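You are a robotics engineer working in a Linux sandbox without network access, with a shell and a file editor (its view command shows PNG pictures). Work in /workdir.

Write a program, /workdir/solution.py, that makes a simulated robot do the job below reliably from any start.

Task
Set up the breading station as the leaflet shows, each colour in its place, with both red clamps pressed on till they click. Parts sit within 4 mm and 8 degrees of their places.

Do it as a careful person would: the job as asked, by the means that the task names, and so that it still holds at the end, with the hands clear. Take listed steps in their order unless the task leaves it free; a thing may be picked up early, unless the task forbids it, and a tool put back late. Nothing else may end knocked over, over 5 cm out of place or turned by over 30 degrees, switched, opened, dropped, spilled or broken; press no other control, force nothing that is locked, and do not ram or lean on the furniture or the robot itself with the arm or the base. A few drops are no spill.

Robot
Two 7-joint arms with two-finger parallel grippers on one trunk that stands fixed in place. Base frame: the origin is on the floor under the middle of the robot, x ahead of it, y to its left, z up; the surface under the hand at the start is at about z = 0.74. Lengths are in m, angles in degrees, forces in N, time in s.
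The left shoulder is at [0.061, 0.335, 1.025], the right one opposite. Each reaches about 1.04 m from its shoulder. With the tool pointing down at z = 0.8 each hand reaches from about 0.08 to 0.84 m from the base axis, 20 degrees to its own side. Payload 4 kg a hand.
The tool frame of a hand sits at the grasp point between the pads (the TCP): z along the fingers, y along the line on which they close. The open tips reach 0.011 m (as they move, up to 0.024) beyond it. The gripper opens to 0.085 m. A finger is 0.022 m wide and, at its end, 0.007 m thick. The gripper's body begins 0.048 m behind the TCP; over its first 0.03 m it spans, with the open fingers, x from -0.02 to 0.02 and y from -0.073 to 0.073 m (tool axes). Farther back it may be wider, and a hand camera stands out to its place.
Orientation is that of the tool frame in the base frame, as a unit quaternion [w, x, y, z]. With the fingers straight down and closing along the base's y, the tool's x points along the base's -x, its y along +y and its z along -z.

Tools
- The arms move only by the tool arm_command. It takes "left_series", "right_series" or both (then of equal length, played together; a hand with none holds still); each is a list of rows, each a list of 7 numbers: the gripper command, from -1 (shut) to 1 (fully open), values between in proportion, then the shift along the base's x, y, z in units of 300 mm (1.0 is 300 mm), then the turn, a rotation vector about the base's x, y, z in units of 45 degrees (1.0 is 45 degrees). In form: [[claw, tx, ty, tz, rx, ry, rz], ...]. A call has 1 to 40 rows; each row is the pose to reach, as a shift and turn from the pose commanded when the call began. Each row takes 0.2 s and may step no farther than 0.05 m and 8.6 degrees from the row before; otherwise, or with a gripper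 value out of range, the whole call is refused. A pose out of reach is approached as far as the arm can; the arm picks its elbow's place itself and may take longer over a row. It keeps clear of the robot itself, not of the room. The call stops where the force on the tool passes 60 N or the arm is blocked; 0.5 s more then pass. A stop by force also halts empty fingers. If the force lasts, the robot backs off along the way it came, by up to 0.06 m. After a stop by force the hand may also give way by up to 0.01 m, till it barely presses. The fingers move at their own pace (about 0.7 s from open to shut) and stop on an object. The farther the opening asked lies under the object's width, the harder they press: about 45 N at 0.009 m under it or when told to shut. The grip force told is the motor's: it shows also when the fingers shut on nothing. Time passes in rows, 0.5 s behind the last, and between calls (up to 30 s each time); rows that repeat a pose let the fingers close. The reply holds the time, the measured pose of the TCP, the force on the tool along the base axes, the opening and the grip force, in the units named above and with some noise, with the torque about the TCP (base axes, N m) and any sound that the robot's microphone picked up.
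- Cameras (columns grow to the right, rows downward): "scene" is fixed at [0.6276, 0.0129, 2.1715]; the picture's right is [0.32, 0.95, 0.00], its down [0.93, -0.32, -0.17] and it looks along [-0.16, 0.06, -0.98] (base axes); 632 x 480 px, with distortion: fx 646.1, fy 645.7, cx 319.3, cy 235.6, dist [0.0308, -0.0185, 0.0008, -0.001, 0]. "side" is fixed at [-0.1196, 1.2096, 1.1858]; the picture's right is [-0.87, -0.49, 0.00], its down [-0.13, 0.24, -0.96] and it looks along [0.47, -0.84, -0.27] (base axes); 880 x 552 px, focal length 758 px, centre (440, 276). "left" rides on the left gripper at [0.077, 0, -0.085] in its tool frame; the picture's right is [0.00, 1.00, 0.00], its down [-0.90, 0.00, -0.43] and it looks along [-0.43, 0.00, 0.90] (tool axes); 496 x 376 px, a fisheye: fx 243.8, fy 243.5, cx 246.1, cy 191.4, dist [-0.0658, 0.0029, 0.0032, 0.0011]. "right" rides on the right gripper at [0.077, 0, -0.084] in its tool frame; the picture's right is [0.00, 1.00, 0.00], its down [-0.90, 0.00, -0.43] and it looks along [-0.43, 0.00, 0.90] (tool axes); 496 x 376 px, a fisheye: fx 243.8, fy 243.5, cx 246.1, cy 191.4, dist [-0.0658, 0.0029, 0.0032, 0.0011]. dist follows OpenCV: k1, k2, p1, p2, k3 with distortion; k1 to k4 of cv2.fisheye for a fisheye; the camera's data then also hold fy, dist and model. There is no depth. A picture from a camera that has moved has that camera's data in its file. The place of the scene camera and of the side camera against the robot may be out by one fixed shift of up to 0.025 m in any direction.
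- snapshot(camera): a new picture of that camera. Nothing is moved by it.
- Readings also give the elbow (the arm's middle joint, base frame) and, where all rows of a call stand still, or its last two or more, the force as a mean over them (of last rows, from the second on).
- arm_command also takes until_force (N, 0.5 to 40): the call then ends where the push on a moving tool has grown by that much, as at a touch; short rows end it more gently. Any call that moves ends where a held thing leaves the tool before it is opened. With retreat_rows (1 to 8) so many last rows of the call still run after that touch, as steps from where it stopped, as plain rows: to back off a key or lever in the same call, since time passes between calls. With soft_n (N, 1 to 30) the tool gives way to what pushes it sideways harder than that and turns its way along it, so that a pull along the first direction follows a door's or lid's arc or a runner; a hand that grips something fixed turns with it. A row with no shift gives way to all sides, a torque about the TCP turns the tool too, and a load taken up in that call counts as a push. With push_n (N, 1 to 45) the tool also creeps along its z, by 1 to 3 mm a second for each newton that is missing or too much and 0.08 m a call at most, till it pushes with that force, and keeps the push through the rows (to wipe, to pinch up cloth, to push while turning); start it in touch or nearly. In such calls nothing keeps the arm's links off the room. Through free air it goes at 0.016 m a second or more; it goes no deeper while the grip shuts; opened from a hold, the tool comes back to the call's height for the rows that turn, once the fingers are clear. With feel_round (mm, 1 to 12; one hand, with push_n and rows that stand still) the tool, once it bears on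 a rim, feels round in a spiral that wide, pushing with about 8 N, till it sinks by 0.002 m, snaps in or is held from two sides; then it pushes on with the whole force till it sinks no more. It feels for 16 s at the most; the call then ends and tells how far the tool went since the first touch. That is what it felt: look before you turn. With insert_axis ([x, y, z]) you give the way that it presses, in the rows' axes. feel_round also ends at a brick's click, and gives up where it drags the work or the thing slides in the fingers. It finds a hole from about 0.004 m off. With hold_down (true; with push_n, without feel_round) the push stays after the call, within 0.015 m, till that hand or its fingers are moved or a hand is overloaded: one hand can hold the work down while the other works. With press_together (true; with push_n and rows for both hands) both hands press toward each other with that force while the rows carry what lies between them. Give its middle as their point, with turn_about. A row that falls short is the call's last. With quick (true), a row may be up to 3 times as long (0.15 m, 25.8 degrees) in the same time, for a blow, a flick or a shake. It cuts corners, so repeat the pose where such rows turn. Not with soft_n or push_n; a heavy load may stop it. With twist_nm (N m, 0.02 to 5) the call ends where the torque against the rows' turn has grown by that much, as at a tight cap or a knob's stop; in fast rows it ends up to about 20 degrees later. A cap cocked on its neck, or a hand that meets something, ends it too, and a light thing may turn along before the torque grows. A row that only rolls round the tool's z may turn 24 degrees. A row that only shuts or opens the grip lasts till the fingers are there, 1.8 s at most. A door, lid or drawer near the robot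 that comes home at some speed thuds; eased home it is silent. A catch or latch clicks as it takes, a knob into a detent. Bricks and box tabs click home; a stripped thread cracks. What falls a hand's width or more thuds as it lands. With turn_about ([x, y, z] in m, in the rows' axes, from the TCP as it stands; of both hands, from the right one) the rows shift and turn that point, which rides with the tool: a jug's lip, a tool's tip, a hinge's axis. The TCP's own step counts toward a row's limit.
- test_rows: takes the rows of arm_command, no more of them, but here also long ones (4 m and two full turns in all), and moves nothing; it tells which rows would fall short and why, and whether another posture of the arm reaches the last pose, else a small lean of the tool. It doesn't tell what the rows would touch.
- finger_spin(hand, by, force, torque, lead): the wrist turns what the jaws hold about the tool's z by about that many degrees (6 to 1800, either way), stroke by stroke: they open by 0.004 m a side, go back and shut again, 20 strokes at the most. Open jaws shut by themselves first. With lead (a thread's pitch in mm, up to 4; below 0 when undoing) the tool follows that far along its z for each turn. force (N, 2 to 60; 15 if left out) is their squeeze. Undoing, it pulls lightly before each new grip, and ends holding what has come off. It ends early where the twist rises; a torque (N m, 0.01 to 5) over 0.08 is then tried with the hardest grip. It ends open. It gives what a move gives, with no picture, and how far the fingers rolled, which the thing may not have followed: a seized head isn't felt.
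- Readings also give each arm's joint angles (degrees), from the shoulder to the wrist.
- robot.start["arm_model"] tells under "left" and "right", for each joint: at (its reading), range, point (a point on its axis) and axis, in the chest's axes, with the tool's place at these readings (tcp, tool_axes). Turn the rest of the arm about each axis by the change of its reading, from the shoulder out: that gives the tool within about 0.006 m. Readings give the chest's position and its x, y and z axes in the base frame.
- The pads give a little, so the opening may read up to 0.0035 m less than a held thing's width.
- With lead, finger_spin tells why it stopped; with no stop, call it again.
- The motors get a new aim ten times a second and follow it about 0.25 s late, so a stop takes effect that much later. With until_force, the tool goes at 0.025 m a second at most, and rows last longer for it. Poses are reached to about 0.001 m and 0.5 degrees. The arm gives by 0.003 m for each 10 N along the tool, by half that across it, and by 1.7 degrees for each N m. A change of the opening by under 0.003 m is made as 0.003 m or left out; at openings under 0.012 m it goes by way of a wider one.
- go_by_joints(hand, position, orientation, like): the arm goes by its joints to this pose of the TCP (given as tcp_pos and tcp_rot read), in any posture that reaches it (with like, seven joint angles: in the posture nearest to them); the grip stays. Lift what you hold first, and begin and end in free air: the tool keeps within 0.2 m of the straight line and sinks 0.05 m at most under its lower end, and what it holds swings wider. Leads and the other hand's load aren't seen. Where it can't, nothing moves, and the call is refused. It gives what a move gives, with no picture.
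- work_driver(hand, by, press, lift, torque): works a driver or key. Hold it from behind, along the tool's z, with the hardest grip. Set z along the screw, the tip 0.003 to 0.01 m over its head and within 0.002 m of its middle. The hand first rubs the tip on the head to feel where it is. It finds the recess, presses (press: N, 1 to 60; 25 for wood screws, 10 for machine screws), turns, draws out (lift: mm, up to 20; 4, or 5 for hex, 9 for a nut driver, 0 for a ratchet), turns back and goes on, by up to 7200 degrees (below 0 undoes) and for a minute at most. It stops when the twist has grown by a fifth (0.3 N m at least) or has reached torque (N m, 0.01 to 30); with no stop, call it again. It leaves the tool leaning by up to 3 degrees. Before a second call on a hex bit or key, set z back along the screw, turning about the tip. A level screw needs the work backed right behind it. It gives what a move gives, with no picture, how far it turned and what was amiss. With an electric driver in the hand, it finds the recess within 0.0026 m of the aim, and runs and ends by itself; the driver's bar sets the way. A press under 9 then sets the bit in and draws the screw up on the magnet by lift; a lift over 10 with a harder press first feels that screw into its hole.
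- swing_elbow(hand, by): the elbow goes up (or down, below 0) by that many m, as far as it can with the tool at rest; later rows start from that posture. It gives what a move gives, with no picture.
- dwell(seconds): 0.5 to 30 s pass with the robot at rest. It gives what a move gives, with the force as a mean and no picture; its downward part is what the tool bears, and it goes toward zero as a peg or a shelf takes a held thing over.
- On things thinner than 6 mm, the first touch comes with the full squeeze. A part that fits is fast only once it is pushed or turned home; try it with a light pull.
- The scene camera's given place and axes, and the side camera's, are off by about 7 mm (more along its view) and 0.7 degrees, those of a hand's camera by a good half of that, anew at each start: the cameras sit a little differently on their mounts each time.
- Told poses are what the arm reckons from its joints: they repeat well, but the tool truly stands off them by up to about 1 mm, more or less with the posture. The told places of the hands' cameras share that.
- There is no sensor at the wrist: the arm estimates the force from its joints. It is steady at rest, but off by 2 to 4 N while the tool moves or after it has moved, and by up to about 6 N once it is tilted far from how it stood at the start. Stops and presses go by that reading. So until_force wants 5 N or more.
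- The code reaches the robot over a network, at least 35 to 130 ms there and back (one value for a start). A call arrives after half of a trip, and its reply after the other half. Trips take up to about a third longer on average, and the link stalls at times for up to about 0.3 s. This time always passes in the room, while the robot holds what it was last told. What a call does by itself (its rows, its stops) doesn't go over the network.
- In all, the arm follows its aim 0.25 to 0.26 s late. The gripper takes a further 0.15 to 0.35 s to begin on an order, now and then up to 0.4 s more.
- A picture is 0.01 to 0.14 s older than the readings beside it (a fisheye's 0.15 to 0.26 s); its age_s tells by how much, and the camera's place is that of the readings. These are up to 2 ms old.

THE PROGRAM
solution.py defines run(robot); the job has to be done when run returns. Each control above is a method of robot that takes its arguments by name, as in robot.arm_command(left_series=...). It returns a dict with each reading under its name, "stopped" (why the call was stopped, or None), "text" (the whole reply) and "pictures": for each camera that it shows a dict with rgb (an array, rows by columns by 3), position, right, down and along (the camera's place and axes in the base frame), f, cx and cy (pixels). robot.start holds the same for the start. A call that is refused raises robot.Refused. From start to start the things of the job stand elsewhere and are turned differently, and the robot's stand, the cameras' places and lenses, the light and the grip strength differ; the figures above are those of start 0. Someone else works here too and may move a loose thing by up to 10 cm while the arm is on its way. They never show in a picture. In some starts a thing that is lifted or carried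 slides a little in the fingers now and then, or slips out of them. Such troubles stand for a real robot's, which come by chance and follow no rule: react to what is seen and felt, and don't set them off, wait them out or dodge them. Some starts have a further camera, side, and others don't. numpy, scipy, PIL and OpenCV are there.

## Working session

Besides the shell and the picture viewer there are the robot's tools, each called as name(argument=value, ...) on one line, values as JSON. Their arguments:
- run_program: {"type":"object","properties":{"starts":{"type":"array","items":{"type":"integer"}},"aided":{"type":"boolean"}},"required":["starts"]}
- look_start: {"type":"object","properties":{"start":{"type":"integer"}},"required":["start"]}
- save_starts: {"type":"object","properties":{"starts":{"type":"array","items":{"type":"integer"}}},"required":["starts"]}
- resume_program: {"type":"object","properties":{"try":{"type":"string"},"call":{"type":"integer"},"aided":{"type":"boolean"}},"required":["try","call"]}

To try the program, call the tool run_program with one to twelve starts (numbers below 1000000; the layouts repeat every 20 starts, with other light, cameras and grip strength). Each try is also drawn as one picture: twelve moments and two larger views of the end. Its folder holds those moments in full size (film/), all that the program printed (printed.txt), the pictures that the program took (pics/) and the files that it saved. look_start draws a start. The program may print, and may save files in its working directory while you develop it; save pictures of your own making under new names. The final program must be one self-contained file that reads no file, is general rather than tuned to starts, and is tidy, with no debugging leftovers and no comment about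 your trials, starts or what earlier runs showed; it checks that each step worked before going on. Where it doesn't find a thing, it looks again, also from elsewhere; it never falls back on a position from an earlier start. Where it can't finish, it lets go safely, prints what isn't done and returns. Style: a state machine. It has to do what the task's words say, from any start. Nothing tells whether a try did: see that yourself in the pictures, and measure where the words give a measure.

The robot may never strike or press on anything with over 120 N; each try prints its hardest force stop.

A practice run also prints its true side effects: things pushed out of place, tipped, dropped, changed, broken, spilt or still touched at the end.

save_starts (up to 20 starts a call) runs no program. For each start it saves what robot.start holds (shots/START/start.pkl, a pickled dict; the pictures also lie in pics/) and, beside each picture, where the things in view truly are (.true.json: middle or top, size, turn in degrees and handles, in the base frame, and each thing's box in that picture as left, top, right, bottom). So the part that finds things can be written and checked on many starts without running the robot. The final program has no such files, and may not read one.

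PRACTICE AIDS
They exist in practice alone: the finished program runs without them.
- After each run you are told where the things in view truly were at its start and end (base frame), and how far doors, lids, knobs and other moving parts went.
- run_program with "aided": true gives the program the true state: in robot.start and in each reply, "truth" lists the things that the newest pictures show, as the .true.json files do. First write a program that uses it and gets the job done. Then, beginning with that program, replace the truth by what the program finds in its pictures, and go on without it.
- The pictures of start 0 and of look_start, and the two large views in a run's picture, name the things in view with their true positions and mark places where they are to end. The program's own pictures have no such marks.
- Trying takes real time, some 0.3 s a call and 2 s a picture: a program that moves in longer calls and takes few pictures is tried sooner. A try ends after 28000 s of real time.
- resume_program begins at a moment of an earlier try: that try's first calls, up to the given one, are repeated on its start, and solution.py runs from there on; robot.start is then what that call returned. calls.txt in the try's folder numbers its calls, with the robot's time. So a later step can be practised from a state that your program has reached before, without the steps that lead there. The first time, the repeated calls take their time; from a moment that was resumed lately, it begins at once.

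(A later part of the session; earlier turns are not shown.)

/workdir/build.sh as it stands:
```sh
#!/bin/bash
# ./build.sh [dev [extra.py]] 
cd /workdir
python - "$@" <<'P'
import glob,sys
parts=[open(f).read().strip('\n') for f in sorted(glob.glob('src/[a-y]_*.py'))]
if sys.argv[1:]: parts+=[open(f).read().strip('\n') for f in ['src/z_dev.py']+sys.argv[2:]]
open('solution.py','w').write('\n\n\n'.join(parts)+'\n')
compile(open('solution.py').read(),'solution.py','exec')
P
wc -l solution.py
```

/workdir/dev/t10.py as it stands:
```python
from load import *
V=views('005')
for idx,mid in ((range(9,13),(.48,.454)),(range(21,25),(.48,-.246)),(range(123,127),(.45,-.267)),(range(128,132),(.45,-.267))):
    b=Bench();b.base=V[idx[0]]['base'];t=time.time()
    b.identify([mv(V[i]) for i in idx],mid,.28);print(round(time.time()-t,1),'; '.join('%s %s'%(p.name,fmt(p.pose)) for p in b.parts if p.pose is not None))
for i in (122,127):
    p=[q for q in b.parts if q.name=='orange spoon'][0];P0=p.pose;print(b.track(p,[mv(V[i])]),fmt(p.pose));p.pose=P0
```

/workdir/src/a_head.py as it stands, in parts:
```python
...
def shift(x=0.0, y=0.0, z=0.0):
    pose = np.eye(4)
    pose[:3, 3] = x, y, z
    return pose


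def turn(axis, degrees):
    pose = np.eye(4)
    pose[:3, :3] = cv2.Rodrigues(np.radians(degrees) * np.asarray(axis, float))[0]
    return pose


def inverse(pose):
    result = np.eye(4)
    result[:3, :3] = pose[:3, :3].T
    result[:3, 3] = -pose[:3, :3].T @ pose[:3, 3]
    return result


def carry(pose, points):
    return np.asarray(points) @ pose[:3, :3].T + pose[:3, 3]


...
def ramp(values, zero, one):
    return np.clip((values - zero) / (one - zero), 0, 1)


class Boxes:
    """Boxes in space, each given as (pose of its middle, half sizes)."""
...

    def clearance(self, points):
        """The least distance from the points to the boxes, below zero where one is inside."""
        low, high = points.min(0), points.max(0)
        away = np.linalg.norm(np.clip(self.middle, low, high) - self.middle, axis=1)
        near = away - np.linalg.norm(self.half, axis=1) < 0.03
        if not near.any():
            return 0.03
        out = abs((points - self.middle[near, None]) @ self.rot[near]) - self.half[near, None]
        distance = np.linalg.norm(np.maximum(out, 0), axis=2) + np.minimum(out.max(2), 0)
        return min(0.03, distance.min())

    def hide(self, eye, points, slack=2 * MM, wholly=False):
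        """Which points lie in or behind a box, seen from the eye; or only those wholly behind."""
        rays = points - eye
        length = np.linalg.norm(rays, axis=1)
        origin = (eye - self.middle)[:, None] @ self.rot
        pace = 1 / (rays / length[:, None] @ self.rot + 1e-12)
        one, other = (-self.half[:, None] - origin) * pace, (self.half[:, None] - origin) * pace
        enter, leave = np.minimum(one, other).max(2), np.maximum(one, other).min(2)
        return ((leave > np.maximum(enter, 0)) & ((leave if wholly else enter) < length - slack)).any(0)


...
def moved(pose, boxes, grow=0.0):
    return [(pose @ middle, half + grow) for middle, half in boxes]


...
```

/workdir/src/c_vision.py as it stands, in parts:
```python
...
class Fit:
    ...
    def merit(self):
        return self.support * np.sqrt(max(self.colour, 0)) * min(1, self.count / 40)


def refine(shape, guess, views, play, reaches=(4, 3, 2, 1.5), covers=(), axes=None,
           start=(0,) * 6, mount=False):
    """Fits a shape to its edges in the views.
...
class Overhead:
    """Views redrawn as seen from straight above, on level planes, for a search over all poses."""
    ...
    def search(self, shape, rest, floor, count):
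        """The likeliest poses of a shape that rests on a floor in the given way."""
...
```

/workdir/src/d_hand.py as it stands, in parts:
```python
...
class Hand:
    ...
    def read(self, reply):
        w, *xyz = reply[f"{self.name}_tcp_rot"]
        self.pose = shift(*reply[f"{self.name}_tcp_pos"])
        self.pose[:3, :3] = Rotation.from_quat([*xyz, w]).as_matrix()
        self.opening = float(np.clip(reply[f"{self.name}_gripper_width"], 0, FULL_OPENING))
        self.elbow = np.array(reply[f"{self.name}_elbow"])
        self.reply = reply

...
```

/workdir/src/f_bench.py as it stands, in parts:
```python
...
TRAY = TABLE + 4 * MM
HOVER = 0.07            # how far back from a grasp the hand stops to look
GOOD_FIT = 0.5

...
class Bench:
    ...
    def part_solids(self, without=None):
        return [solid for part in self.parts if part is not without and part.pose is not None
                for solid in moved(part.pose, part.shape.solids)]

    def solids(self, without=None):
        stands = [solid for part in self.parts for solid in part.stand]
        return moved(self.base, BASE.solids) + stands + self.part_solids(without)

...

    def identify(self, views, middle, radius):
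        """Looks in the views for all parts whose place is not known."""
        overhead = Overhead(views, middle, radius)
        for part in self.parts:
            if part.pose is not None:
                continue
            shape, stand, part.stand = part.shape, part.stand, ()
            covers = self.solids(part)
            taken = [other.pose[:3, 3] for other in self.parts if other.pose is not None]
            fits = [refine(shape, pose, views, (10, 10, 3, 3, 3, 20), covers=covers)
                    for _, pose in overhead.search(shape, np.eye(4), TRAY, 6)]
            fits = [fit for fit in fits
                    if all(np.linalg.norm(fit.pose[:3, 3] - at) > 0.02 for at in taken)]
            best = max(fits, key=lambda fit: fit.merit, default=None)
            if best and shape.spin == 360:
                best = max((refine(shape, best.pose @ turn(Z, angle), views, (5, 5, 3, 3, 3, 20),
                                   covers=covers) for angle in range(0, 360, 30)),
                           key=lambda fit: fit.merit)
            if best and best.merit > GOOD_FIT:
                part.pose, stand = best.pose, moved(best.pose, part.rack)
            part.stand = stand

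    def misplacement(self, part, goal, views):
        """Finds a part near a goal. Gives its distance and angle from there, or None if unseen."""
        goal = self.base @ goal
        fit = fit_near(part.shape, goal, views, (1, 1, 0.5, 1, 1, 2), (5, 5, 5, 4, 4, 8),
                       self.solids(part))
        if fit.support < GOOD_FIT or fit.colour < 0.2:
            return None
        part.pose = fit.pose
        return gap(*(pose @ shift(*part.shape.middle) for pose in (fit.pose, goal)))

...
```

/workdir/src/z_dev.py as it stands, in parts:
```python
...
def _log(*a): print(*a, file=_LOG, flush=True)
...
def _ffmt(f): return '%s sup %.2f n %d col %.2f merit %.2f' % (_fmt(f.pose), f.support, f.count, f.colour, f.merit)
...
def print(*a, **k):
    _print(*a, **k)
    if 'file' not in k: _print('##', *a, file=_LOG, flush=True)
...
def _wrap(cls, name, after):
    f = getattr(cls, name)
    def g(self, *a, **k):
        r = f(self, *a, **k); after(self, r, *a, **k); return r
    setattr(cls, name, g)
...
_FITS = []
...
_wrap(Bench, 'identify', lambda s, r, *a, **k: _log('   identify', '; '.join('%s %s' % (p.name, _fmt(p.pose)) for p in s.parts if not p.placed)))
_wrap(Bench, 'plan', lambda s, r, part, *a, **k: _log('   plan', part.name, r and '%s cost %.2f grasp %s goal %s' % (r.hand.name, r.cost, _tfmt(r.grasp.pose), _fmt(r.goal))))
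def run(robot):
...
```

View /workdir/view/a.png

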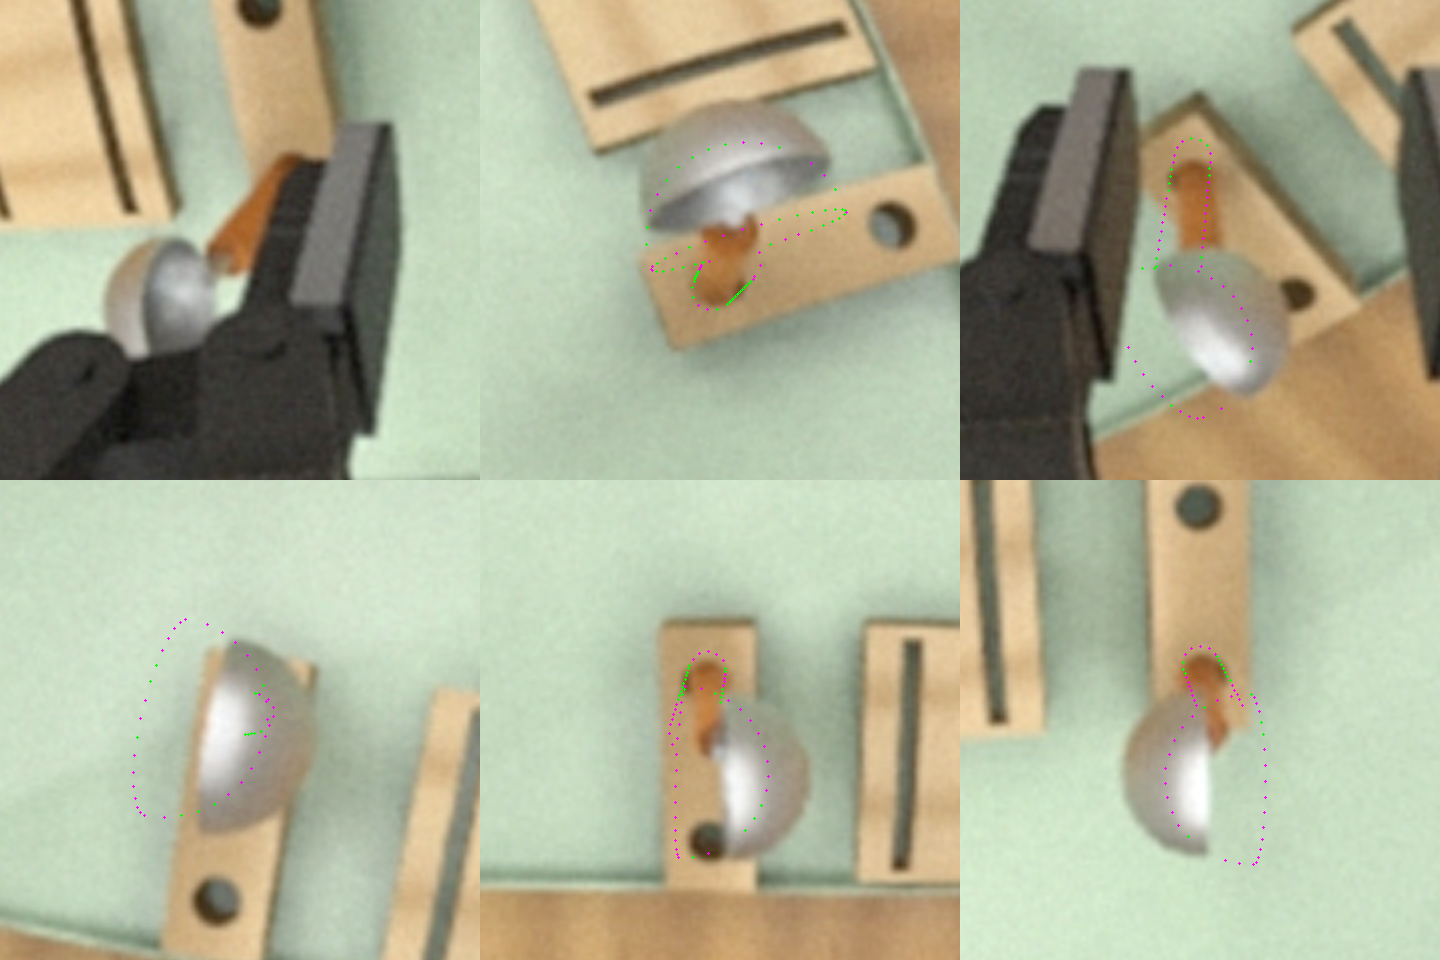

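```bash
cd /workdir; python - <<'P'
f='/workdir/src/f_bench.py'
s=open(f).read()
i=s.index("    def identify(");j=s.index("    def misplacement(")
s=s[:i]+'''    def identify(self, views, middle, radius):
        """Looks in the views for all parts whose place is not known."""
        overhead = Overhead(views, middle, radius)
        for part in self.parts:
            if part.pose is None:
                guesses = [pose for _, pose in overhead.search(part.shape, np.eye(4), TRAY, 6)]
                self.try_poses(part, guesses, views)

    def try_poses(self, part, guesses, views):
        """Takes the guess that fits best as the part's pose, if it fits well enough."""
        shape, covers, others = part.shape, self.solids(part), Boxes(self.part_solids(part))

        def best(poses, reaches):
            fits = [refine(shape, pose, views, (10, 10, 3, 3, 3, 20), reaches,
                           covers + moved(pose, part.rack)) for pose in poses]
            free = [fit for fit in fits if others.share_near(carry(fit.pose, shape.points)) < 0.2]
            return max(free, key=lambda fit: fit.merit, default=Fit(np.eye(4), 0, 0))

        fit = best(guesses, (4, 3, 2, 1.5))
        if shape.spin == 360 and fit.merit > 0.2:
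            pivot = shift(z=shape.middle[2])
            fit = best([fit.pose] + [fit.pose @ pivot @ turn(Z, angle) @ turn(X, -3) @ inverse(pivot)
                                     for angle in range(0, 360, 30)], (10, 7, 5, 3, 2, 1.5))
        if fit.merit > GOOD_FIT:
            part.pose, part.stand = fit.pose, moved(fit.pose, part.rack)

'''+s[j:]
open(f,'w').write(s)
f='/workdir/src/a_head.py'
s=open(f).read()
i=s.index("    def clearance(");j=s.index("    def hide(")
s=s[:i]+'''    def distances(self, points):
        """How far each point is from the boxes, up to 0.03 m; below zero where it is inside one."""
        low, high = points.min(0), points.max(0)
        away = np.linalg.norm(np.clip(self.middle, low, high) - self.middle, axis=1)
        near = away - np.linalg.norm(self.half, axis=1) < 0.03
        out = abs((points - self.middle[near, None]) @ self.rot[near]) - self.half[near, None]
        distance = np.linalg.norm(np.maximum(out, 0), axis=2) + np.minimum(out.max(2), 0)
        return distance.min(0, initial=0.03)

    def clearance(self, points):
        return self.distances(points).min()

'''+s[j:]
open(f,'w').write(s)
f='/workdir/src/f_bench.py'
s=open(f).read()
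s=s.replace("if others.share_near(carry(fit.pose, shape.points)) < 0.2]","if np.mean(others.distances(carry(fit.pose, shape.points)) < 0) < 0.1]")
s=s.replace("if fit.merit > GOOD_FIT:\n            part.pose, part.stand","print(part.name,round(fit.merit,2),round(fit.support,2),round(fit.colour,2),fit.count,end='; ')\n        if fit.merit > GOOD_FIT:\n            part.pose, part.stand")
open(f,'w').write(s)
P
cd dev; python t10.py
```

```text
white pan 0.89 0.97 0.84 467; blue pan 0.8 0.82 0.95 380; yellow pan 0.91 0.97 0.89 411; grid for the white pan 0.17 0.28 0.4 946; grid for the blue pan 0.17 0.28 0.4 946; grid for the yellow pan 0.17 0.28 0.4 946; left clamp 0.07 0.61 0.01 84; right clamp 0.07 0.61 0.01 84; white sign 0.56 0.58 0.92 98; blue sign 0.4 0.43 0.88 167; yellow sign 0.56 0.59 0.9 171; blue shaker 0.82 0.82 0.99 303; black shaker 0.77 0.93 0.68 286; purple shaker 0.77 0.79 0.94 284; green spoon 0.4 0.65 0.38 50; orange spoon 0.52 0.76 0.47 64; 5.1 white pan [456.3 494.6 743.7] h0.1 l0.2; blue pan [343.0 494.5 743.3] h0.1 l1.0; yellow pan [570.2 494.9 744.1] h0.2 l0.2; white sign [725.8 329.4 743.7] h86.4 l5.2; yellow sign [528.0 493.6 742.4] h87.5 l2.9; blue shaker [360.5 384.1 743.5] h5.0 l0.2; black shaker [570.8 379.1 743.9] h0.9 l0.2; purple shaker [456.5 378.8 744.2] h-3.1 l0.3; orange spoon [748.9 329.3 746.1] h132.8 l6.6
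white pan 0.5 0.53 0.88 430; blue pan 0.14 0.42 0.12 428; yellow pan 0.13 0.32 0.15 480; grid for the white pan 0.97 0.99 0.97 817; grid for the blue pan 0.95 0.99 0.93 882; grid for the yellow pan 0.95 0.97 0.95 1119; left clamp 1.0 1.0 0.99 128; right clamp 0.99 1.0 0.99 148; white sign 0.7 0.87 0.64 232; blue sign 0.77 0.91 0.7 145; yellow sign 0.8 0.89 0.82 213; blue shaker 0.26 0.32 0.64 182; black shaker 0.26 0.29 0.81 126; purple shaker 0.06 0.42 0.02 157; green spoon 0.79 0.81 0.94 248; orange spoon 0.81 0.82 0.98 225; 5.6 grid for the white pan [299.9 -166.5 745.9] h4.1 l0.6; grid for the blue pan [584.6 -178.4 743.9] h0.0 l0.1; grid for the yellow pan [470.8 -178.4 744.0] h-0.0 l0.3; left clamp [379.9 -190.5 743.7] h37.6 l0.8; right clamp [328.2 -292.4 743.9] h90.2 l2.3; white sign [555.8 -292.8 744.4] h90.0 l0.2; blue sign [610.5 -292.9 744.0] h90.5 l0.4; yellow sign [500.8 -292.4 744.6] h90.0 l0.1; green spoon [436.6 -318.7 744.4] h-90.8 l0.7; orange spoon [436.4 -263.8 744.1] h-90.0 l3.3
white pan 0.32 0.33 0.93 396; blue pan 0.26 0.6 0.19 268; yellow pan 0.3 0.44 0.48 241; grid for the white pan 0.28 0.76 0.97 15; grid for the blue pan 0.28 0.76 0.97 15; grid for the yellow pan 0.28 0.76 0.97 15; left clamp 0.06 0.75 0.01 163; right clamp 0.06 0.75 0.01 163; white sign 0.47 0.49 0.95 99; blue sign 0.08 0.57 0.02 106; yellow sign 0.67 0.7 0.91 110; blue shaker 0.07 0.45 0.02 117; black shaker 0.26 0.26 0.98 102; purple shaker 0.07 0.45 0.02 117; green spoon 0.76 0.78 0.95 71; orange spoon 0.86 0.87 0.99 172; 4.5 yellow sign [497.6 -18.9 751.2] h89.3 l4.2; green spoon [533.2 16.5 753.1] h-99.1 l2.4; orange spoon [441.9 -267.2 744.2] h-88.9 l5.9
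white pan 0.33 0.34 0.96 395; blue pan 0.44 0.62 0.5 257; yellow pan 0.31 0.44 0.5 242; grid for the white pan 0.21 0.67 0.82 14; grid for the blue pan 0.21 0.67 0.82 14; grid for the yellow pan 0.21 0.67 0.82 14; left clamp 0.06 0.71 0.01 163; right clamp 0.06 0.71 0.01 163; white sign 0.4 0.42 0.93 103; blue sign 0.08 0.59 0.02 106; yellow sign 0.6 0.63 0.89 112; blue shaker 0.07 0.46 0.02 114; black shaker 0.35 0.36 0.98 92; purple shaker 0.07 0.46 0.02 114; green spoon 0.84 0.84 0.98 81; orange spoon 0.83 0.87 0.92 149; 4.6 yellow sign [498.2 -21.2 751.2] h89.0 l4.1; green spoon [533.7 16.5 758.5] h-48.7 l1.9; orange spoon [442.6 -264.8 744.0] h-88.6 l5.7
True [442.8 -264.9 743.9] h-88.8 l5.5
True [443.0 -264.0 743.9] h-89.5 l5.7
```

```bash
cd /workdir; python - <<'P'
def sub(f,a,b,n=1):
    s=open(f).read(); assert a in s,(f,a); open(f,'w').write(s.replace(a,b) if n==0 else s.replace(a,b,n))
f='src/f_bench.py'
sub(f,"print(part.name,round(fit.merit,2),round(fit.support,2),round(fit.colour,2),fit.count,end='; ')\n        if fit.merit > GOOD_FIT:","if fit.merit > SURE_FIT:")
sub(f,"GOOD_FIT = 0.5","GOOD_FIT, SURE_FIT = 0.55, 0.68     # what it takes to confirm a pose, and to believe a new one")
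sub('src/c_vision.py','np.sqrt(max(self.colour, 0))','np.sqrt(ramp(self.colour, 0, 0.7))')
sub('src/z_dev.py',"_wrap(Bench, 'plan',","_wrap(Bench, 'try_poses', lambda s, r, part, *a, **k: part.pose is not None and _log('   found', part.name, _ffmt([f for f in _FITS[-30:] if f.pose is part.pose][0])))\n_wrap(Bench, 'plan',")
P
./build.sh dev
```

```text
1440 solution.py
```

run_program(starts=[101,102,105,114])

```text
start 101: the program ran to its end; ended at 504 s after 293 calls; force stops 0; side effects: none; picture: runs/006_start101/film.png
truly, at the start (base frame, m): breading station base middle [0.461, 0.047, 0.776], turned -87.0 degrees; white breading pan middle [0.47, 0.435, 0.764], turned -5.0 degrees; sifting grid middle [0.584, -0.229, 0.767], turned 0.0 degrees; white flour sign middle [0.555, -0.343, 0.785], turned -90.0 degrees; blue breading pan middle [0.356, 0.444, 0.764], turned -5.0 degrees; sifting grid middle [0.47, -0.229, 0.767], turned 0.0 degrees; blue buttermilk sign middle [0.61, -0.343, 0.785], turned -90.0 degrees; yellow breading pan middle [0.583, 0.426, 0.764], turned -5.0 degrees; sifting grid middle [0.326, -0.236, 0.768], turned 85.0 degrees; yellow crumbs sign middle [0.5, -0.343, 0.785], turned -90.0 degrees; blue-topped salt shaker middle [0.347, 0.329, 0.787], turned -95.0 degrees; black-topped pepper shaker middle [0.574, 0.311, 0.787], turned -95.0 degrees; purple-topped garlic shaker middle [0.428, 0.338, 0.787], turned 68.0 degrees; green measuring teaspoon middle [0.439, -0.37, 0.801], turned -90.0 degrees; orange measuring tablespoon middle [0.445, -0.316, 0.807], turned -90.0 degrees; red rim clamp middle [0.369, -0.328, 0.753], turned 87.0 degrees
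truly, at the end (base frame, m): breading station base middle [0.461, 0.048, 0.776], turned -87.0 degrees; white breading pan middle [0.419, 0.17, 0.78], turned -87.0 degrees; sifting grid middle [0.424, 0.046, 0.787], turned 93.0 degrees; white flour sign middle [0.545, -0.348, 0.791], turned -100.0 degrees; blue breading pan middle [0.425, 0.046, 0.78], turned -87.0 degrees; sifting grid middle [0.431, -0.077, 0.787], turned 93.0 degrees; blue buttermilk sign middle [0.599, -0.357, 0.791], turned -100.0 degrees; yellow breading pan middle [0.432, -0.077, 0.78], turned -87.0 degrees; sifting grid middle [0.419, 0.169, 0.787], turned 93.0 degrees; yellow crumbs sign middle [0.49, -0.338, 0.791], turned -100.0 degrees; blue-topped salt shaker middle [0.347, 0.329, 0.787], turned -95.0 degrees; black-topped pepper shaker middle [0.574, 0.311, 0.787], turned -95.0 degrees; purple-topped garlic shaker middle [0.428, 0.338, 0.787], turned 68.0 degrees; green measuring teaspoon middle [0.342, -0.378, 0.756], turned -58.0 degrees; orange measuring tablespoon middle [0.436, -0.307, 0.818], turned -73.0 degrees; red rim clamp middle [0.365, -0.313, 0.764], turned 107.0 degrees
grid for the yellow pan: it is not in the fingers
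left clamp: it did not go in
left clamp: it did not go in
right clamp: not where it was
right clamp: not found
right clamp: not found
right clamp: not found
Not done: right clamp, white sign, blue sign, yellow sign, blue shaker, black shaker, purple shaker, green spoon, orange spoon

start 102: the program ran to its end; ended at 38 s after 21 calls; force stops 0; side effects: none; picture: runs/006_start102/film.png
truly, at the start (base frame, m): breading station base middle [0.489, 0.001, 0.776], turned -92.0 degrees; white breading pan middle [0.529, 0.409, 0.764], turned -9.0 degrees; sifting grid middle [0.634, -0.279, 0.767], turned 0.0 degrees; white flour sign middle [0.605, -0.393, 0.785], turned -90.0 degrees; blue breading pan middle [0.417, 0.428, 0.764], turned -9.0 degrees; sifting grid middle [0.52, -0.279, 0.767], turned 0.0 degrees; blue buttermilk sign middle [0.66, -0.393, 0.785], turned -90.0 degrees; yellow breading pan middle [0.642, 0.391, 0.764], turned -9.0 degrees; sifting grid middle [0.4, -0.291, 0.768], turned 117.0 degrees; yellow crumbs sign middle [0.55, -0.393, 0.785], turned -90.0 degrees; blue-topped salt shaker middle [0.398, 0.313, 0.787], turned -99.0 degrees; black-topped pepper shaker middle [0.623, 0.276, 0.787], turned -99.0 degrees; purple-topped garlic shaker middle [0.553, 0.284, 0.787], turned -7.0 degrees; green measuring teaspoon middle [0.489, -0.42, 0.801], turned -90.0 degrees; orange measuring tablespoon middle [0.495, -0.367, 0.807], turned -90.0 degrees; red rim clamp middle [0.435, -0.393, 0.753], turned -90.0 degrees
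truly, at the end (base frame, m): breading station base middle [0.489, 0.001, 0.776], turned -92.0 degrees; white breading pan middle [0.529, 0.409, 0.764], turned -9.0 degrees; sifting grid middle [0.634, -0.279, 0.767], turned 0.0 degrees; white flour sign middle [0.605, -0.393, 0.785], turned -90.0 degrees; blue breading pan middle [0.417, 0.428, 0.764], turned -9.0 degrees; sifting grid middle [0.52, -0.279, 0.767], turned 0.0 degrees; blue buttermilk sign middle [0.66, -0.393, 0.785], turned -90.0 degrees; yellow breading pan middle [0.642, 0.391, 0.764], turned -9.0 degrees; sifting grid middle [0.4, -0.291, 0.768], turned 117.0 degrees; yellow crumbs sign middle [0.55, -0.393, 0.785], turned -90.0 degrees; blue-topped salt shaker middle [0.398, 0.313, 0.787], turned -99.0 degrees; black-topped pepper shaker middle [0.623, 0.276, 0.787], turned -99.0 degrees; purple-topped garlic shaker middle [0.553, 0.284, 0.787], turned -7.0 degrees; green measuring teaspoon middle [0.489, -0.42, 0.801], turned -90.0 degrees; orange measuring tablespoon middle [0.495, -0.367, 0.807], turned -90.0 degrees; red rim clamp middle [0.435, -0.393, 0.753], turned -90.0 degrees
The base was not found.
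Not done: white pan, blue pan, yellow pan, grid for the white pan, grid for the blue pan, grid for the yellow pan, left clamp, right clamp, white sign, blue sign, yellow sign, blue shaker, black shaker, purple shaker, green spoon, orange spoon

start 105: the program ran to its end; ended at 42 s after 21 calls; force stops 0; side effects: none; picture: runs/006_start105/film.png
truly, at the start (base frame, m): breading station base middle [0.482, 0.003, 0.776], turned 91.0 degrees; white breading pan middle [0.417, 0.393, 0.764], turned -3.0 degrees; sifting grid middle [0.534, -0.279, 0.767], turned 0.0 degrees; white flour sign middle [0.505, -0.393, 0.785], turned -90.0 degrees; blue breading pan middle [0.303, 0.398, 0.764], turned -3.0 degrees; sifting grid middle [0.42, -0.279, 0.767], turned 0.0 degrees; blue buttermilk sign middle [0.56, -0.393, 0.785], turned -90.0 degrees; yellow breading pan middle [0.531, 0.387, 0.764], turned -3.0 degrees; sifting grid middle [0.305, -0.3, 0.767], turned -89.0 degrees; yellow crumbs sign middle [0.45, -0.393, 0.785], turned -90.0 degrees; blue-topped salt shaker middle [0.297, 0.282, 0.787], turned -93.0 degrees; black-topped pepper shaker middle [0.525, 0.271, 0.787], turned -93.0 degrees; purple-topped garlic shaker middle [0.411, 0.277, 0.787], turned -93.0 degrees; green measuring teaspoon middle [0.389, -0.42, 0.801], turned -90.0 degrees; orange measuring tablespoon middle [0.395, -0.367, 0.807], turned -90.0 degrees; red rim clamp middle [0.334, -0.37, 0.753], turned -12.0 degrees
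truly, at the end (base frame, m): breading station base middle [0.482, 0.003, 0.776], turned 91.0 degrees; white breading pan middle [0.417, 0.393, 0.764], turned -3.0 degrees; sifting grid middle [0.534, -0.279, 0.767], turned 0.0 degrees; white flour sign middle [0.505, -0.393, 0.785], turned -90.0 degrees; blue breading pan middle [0.303, 0.398, 0.764], turned -3.0 degrees; sifting grid middle [0.42, -0.279, 0.767], turned 0.0 degrees; blue buttermilk sign middle [0.56, -0.393, 0.785], turned -90.0 degrees; yellow breading pan middle [0.531, 0.387, 0.764], turned -3.0 degrees; sifting grid middle [0.305, -0.3, 0.767], turned -89.0 degrees; yellow crumbs sign middle [0.45, -0.393, 0.785], turned -90.0 degrees; blue-topped salt shaker middle [0.297, 0.282, 0.787], turned -93.0 degrees; black-topped pepper shaker middle [0.525, 0.271, 0.787], turned -93.0 degrees; purple-topped garlic shaker middle [0.411, 0.277, 0.787], turned -93.0 degrees; green measuring teaspoon middle [0.389, -0.42, 0.801], turned -90.0 degrees; orange measuring tablespoon middle [0.395, -0.367, 0.807], turned -90.0 degrees; red rim clamp middle [0.334, -0.37, 0.753], turned -12.0 degrees
The base was not found.
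Not done: white pan, blue pan, yellow pan, grid for the white pan, grid for the blue pan, grid for the yellow pan, left clamp, right clamp, white sign, blue sign, yellow sign, blue shaker, black shaker, purple shaker, green spoon, orange spoon

start 114: the program ran to its end; ended at 40 s after 21 calls; force stops 0; side effects: none; picture: runs/006_start114/film.png
truly, at the start (base frame, m): breading station base middle [0.591, -0.052, 0.776], turned -91.0 degrees; white breading pan middle [0.57, 0.32, 0.764], turned 0.0 degrees; sifting grid middle [0.684, -0.329, 0.767], turned 0.0 degrees; white flour sign middle [0.655, -0.443, 0.785], turned -90.0 degrees; blue breading pan middle [0.456, 0.32, 0.764], turned 0.0 degrees; sifting grid middle [0.57, -0.329, 0.767], turned 0.0 degrees; blue buttermilk sign middle [0.71, -0.443, 0.785], turned -90.0 degrees; yellow breading pan middle [0.684, 0.32, 0.764], turned 0.0 degrees; sifting grid middle [0.422, -0.341, 0.768], turned 125.0 degrees; yellow crumbs sign middle [0.6, -0.443, 0.785], turned -90.0 degrees; blue-topped salt shaker middle [0.456, 0.204, 0.787], turned -90.0 degrees; black-topped pepper shaker middle [0.626, 0.214, 0.787], turned 11.0 degrees; purple-topped garlic shaker middle [0.538, 0.211, 0.787], turned -90.0 degrees; green measuring teaspoon middle [0.539, -0.47, 0.801], turned -90.0 degrees; orange measuring tablespoon middle [0.545, -0.417, 0.807], turned -90.0 degrees; red rim clamp middle [0.485, -0.443, 0.753], turned -90.0 degrees
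truly, at the end (base frame, m): breading station base middle [0.591, -0.052, 0.776], turned -91.0 degrees; white breading pan middle [0.57, 0.32, 0.764], turned 0.0 degrees; sifting grid middle [0.684, -0.329, 0.767], turned 0.0 degrees; white flour sign middle [0.655, -0.443, 0.785], turned -90.0 degrees; blue breading pan middle [0.456, 0.32, 0.764], turned 0.0 degrees; sifting grid middle [0.57, -0.329, 0.767], turned 0.0 degrees; blue buttermilk sign middle [0.71, -0.443, 0.785], turned -90.0 degrees; yellow breading pan middle [0.684, 0.32, 0.764], turned 0.0 degrees; sifting grid middle [0.422, -0.341, 0.768], turned 125.0 degrees; yellow crumbs sign middle [0.6, -0.443, 0.785], turned -90.0 degrees; blue-topped salt shaker middle [0.456, 0.204, 0.787], turned -90.0 degrees; black-topped pepper shaker middle [0.626, 0.214, 0.787], turned 11.0 degrees; purple-topped garlic shaker middle [0.538, 0.211, 0.787], turned -90.0 degrees; green measuring teaspoon middle [0.539, -0.47, 0.801], turned -90.0 degrees; orange measuring tablespoon middle [0.545, -0.417, 0.807], turned -90.0 degrees; red rim clamp middle [0.485, -0.443, 0.753], turned -90.0 degrees
The base was not found.
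Not done: white pan, blue pan, yellow pan, grid for the white pan, grid for the blue pan, grid for the yellow pan, left clamp, right clamp, white sign, blue sign, yellow sign, blue shaker, black shaker, purple shaker, green spoon, orange spoon
```

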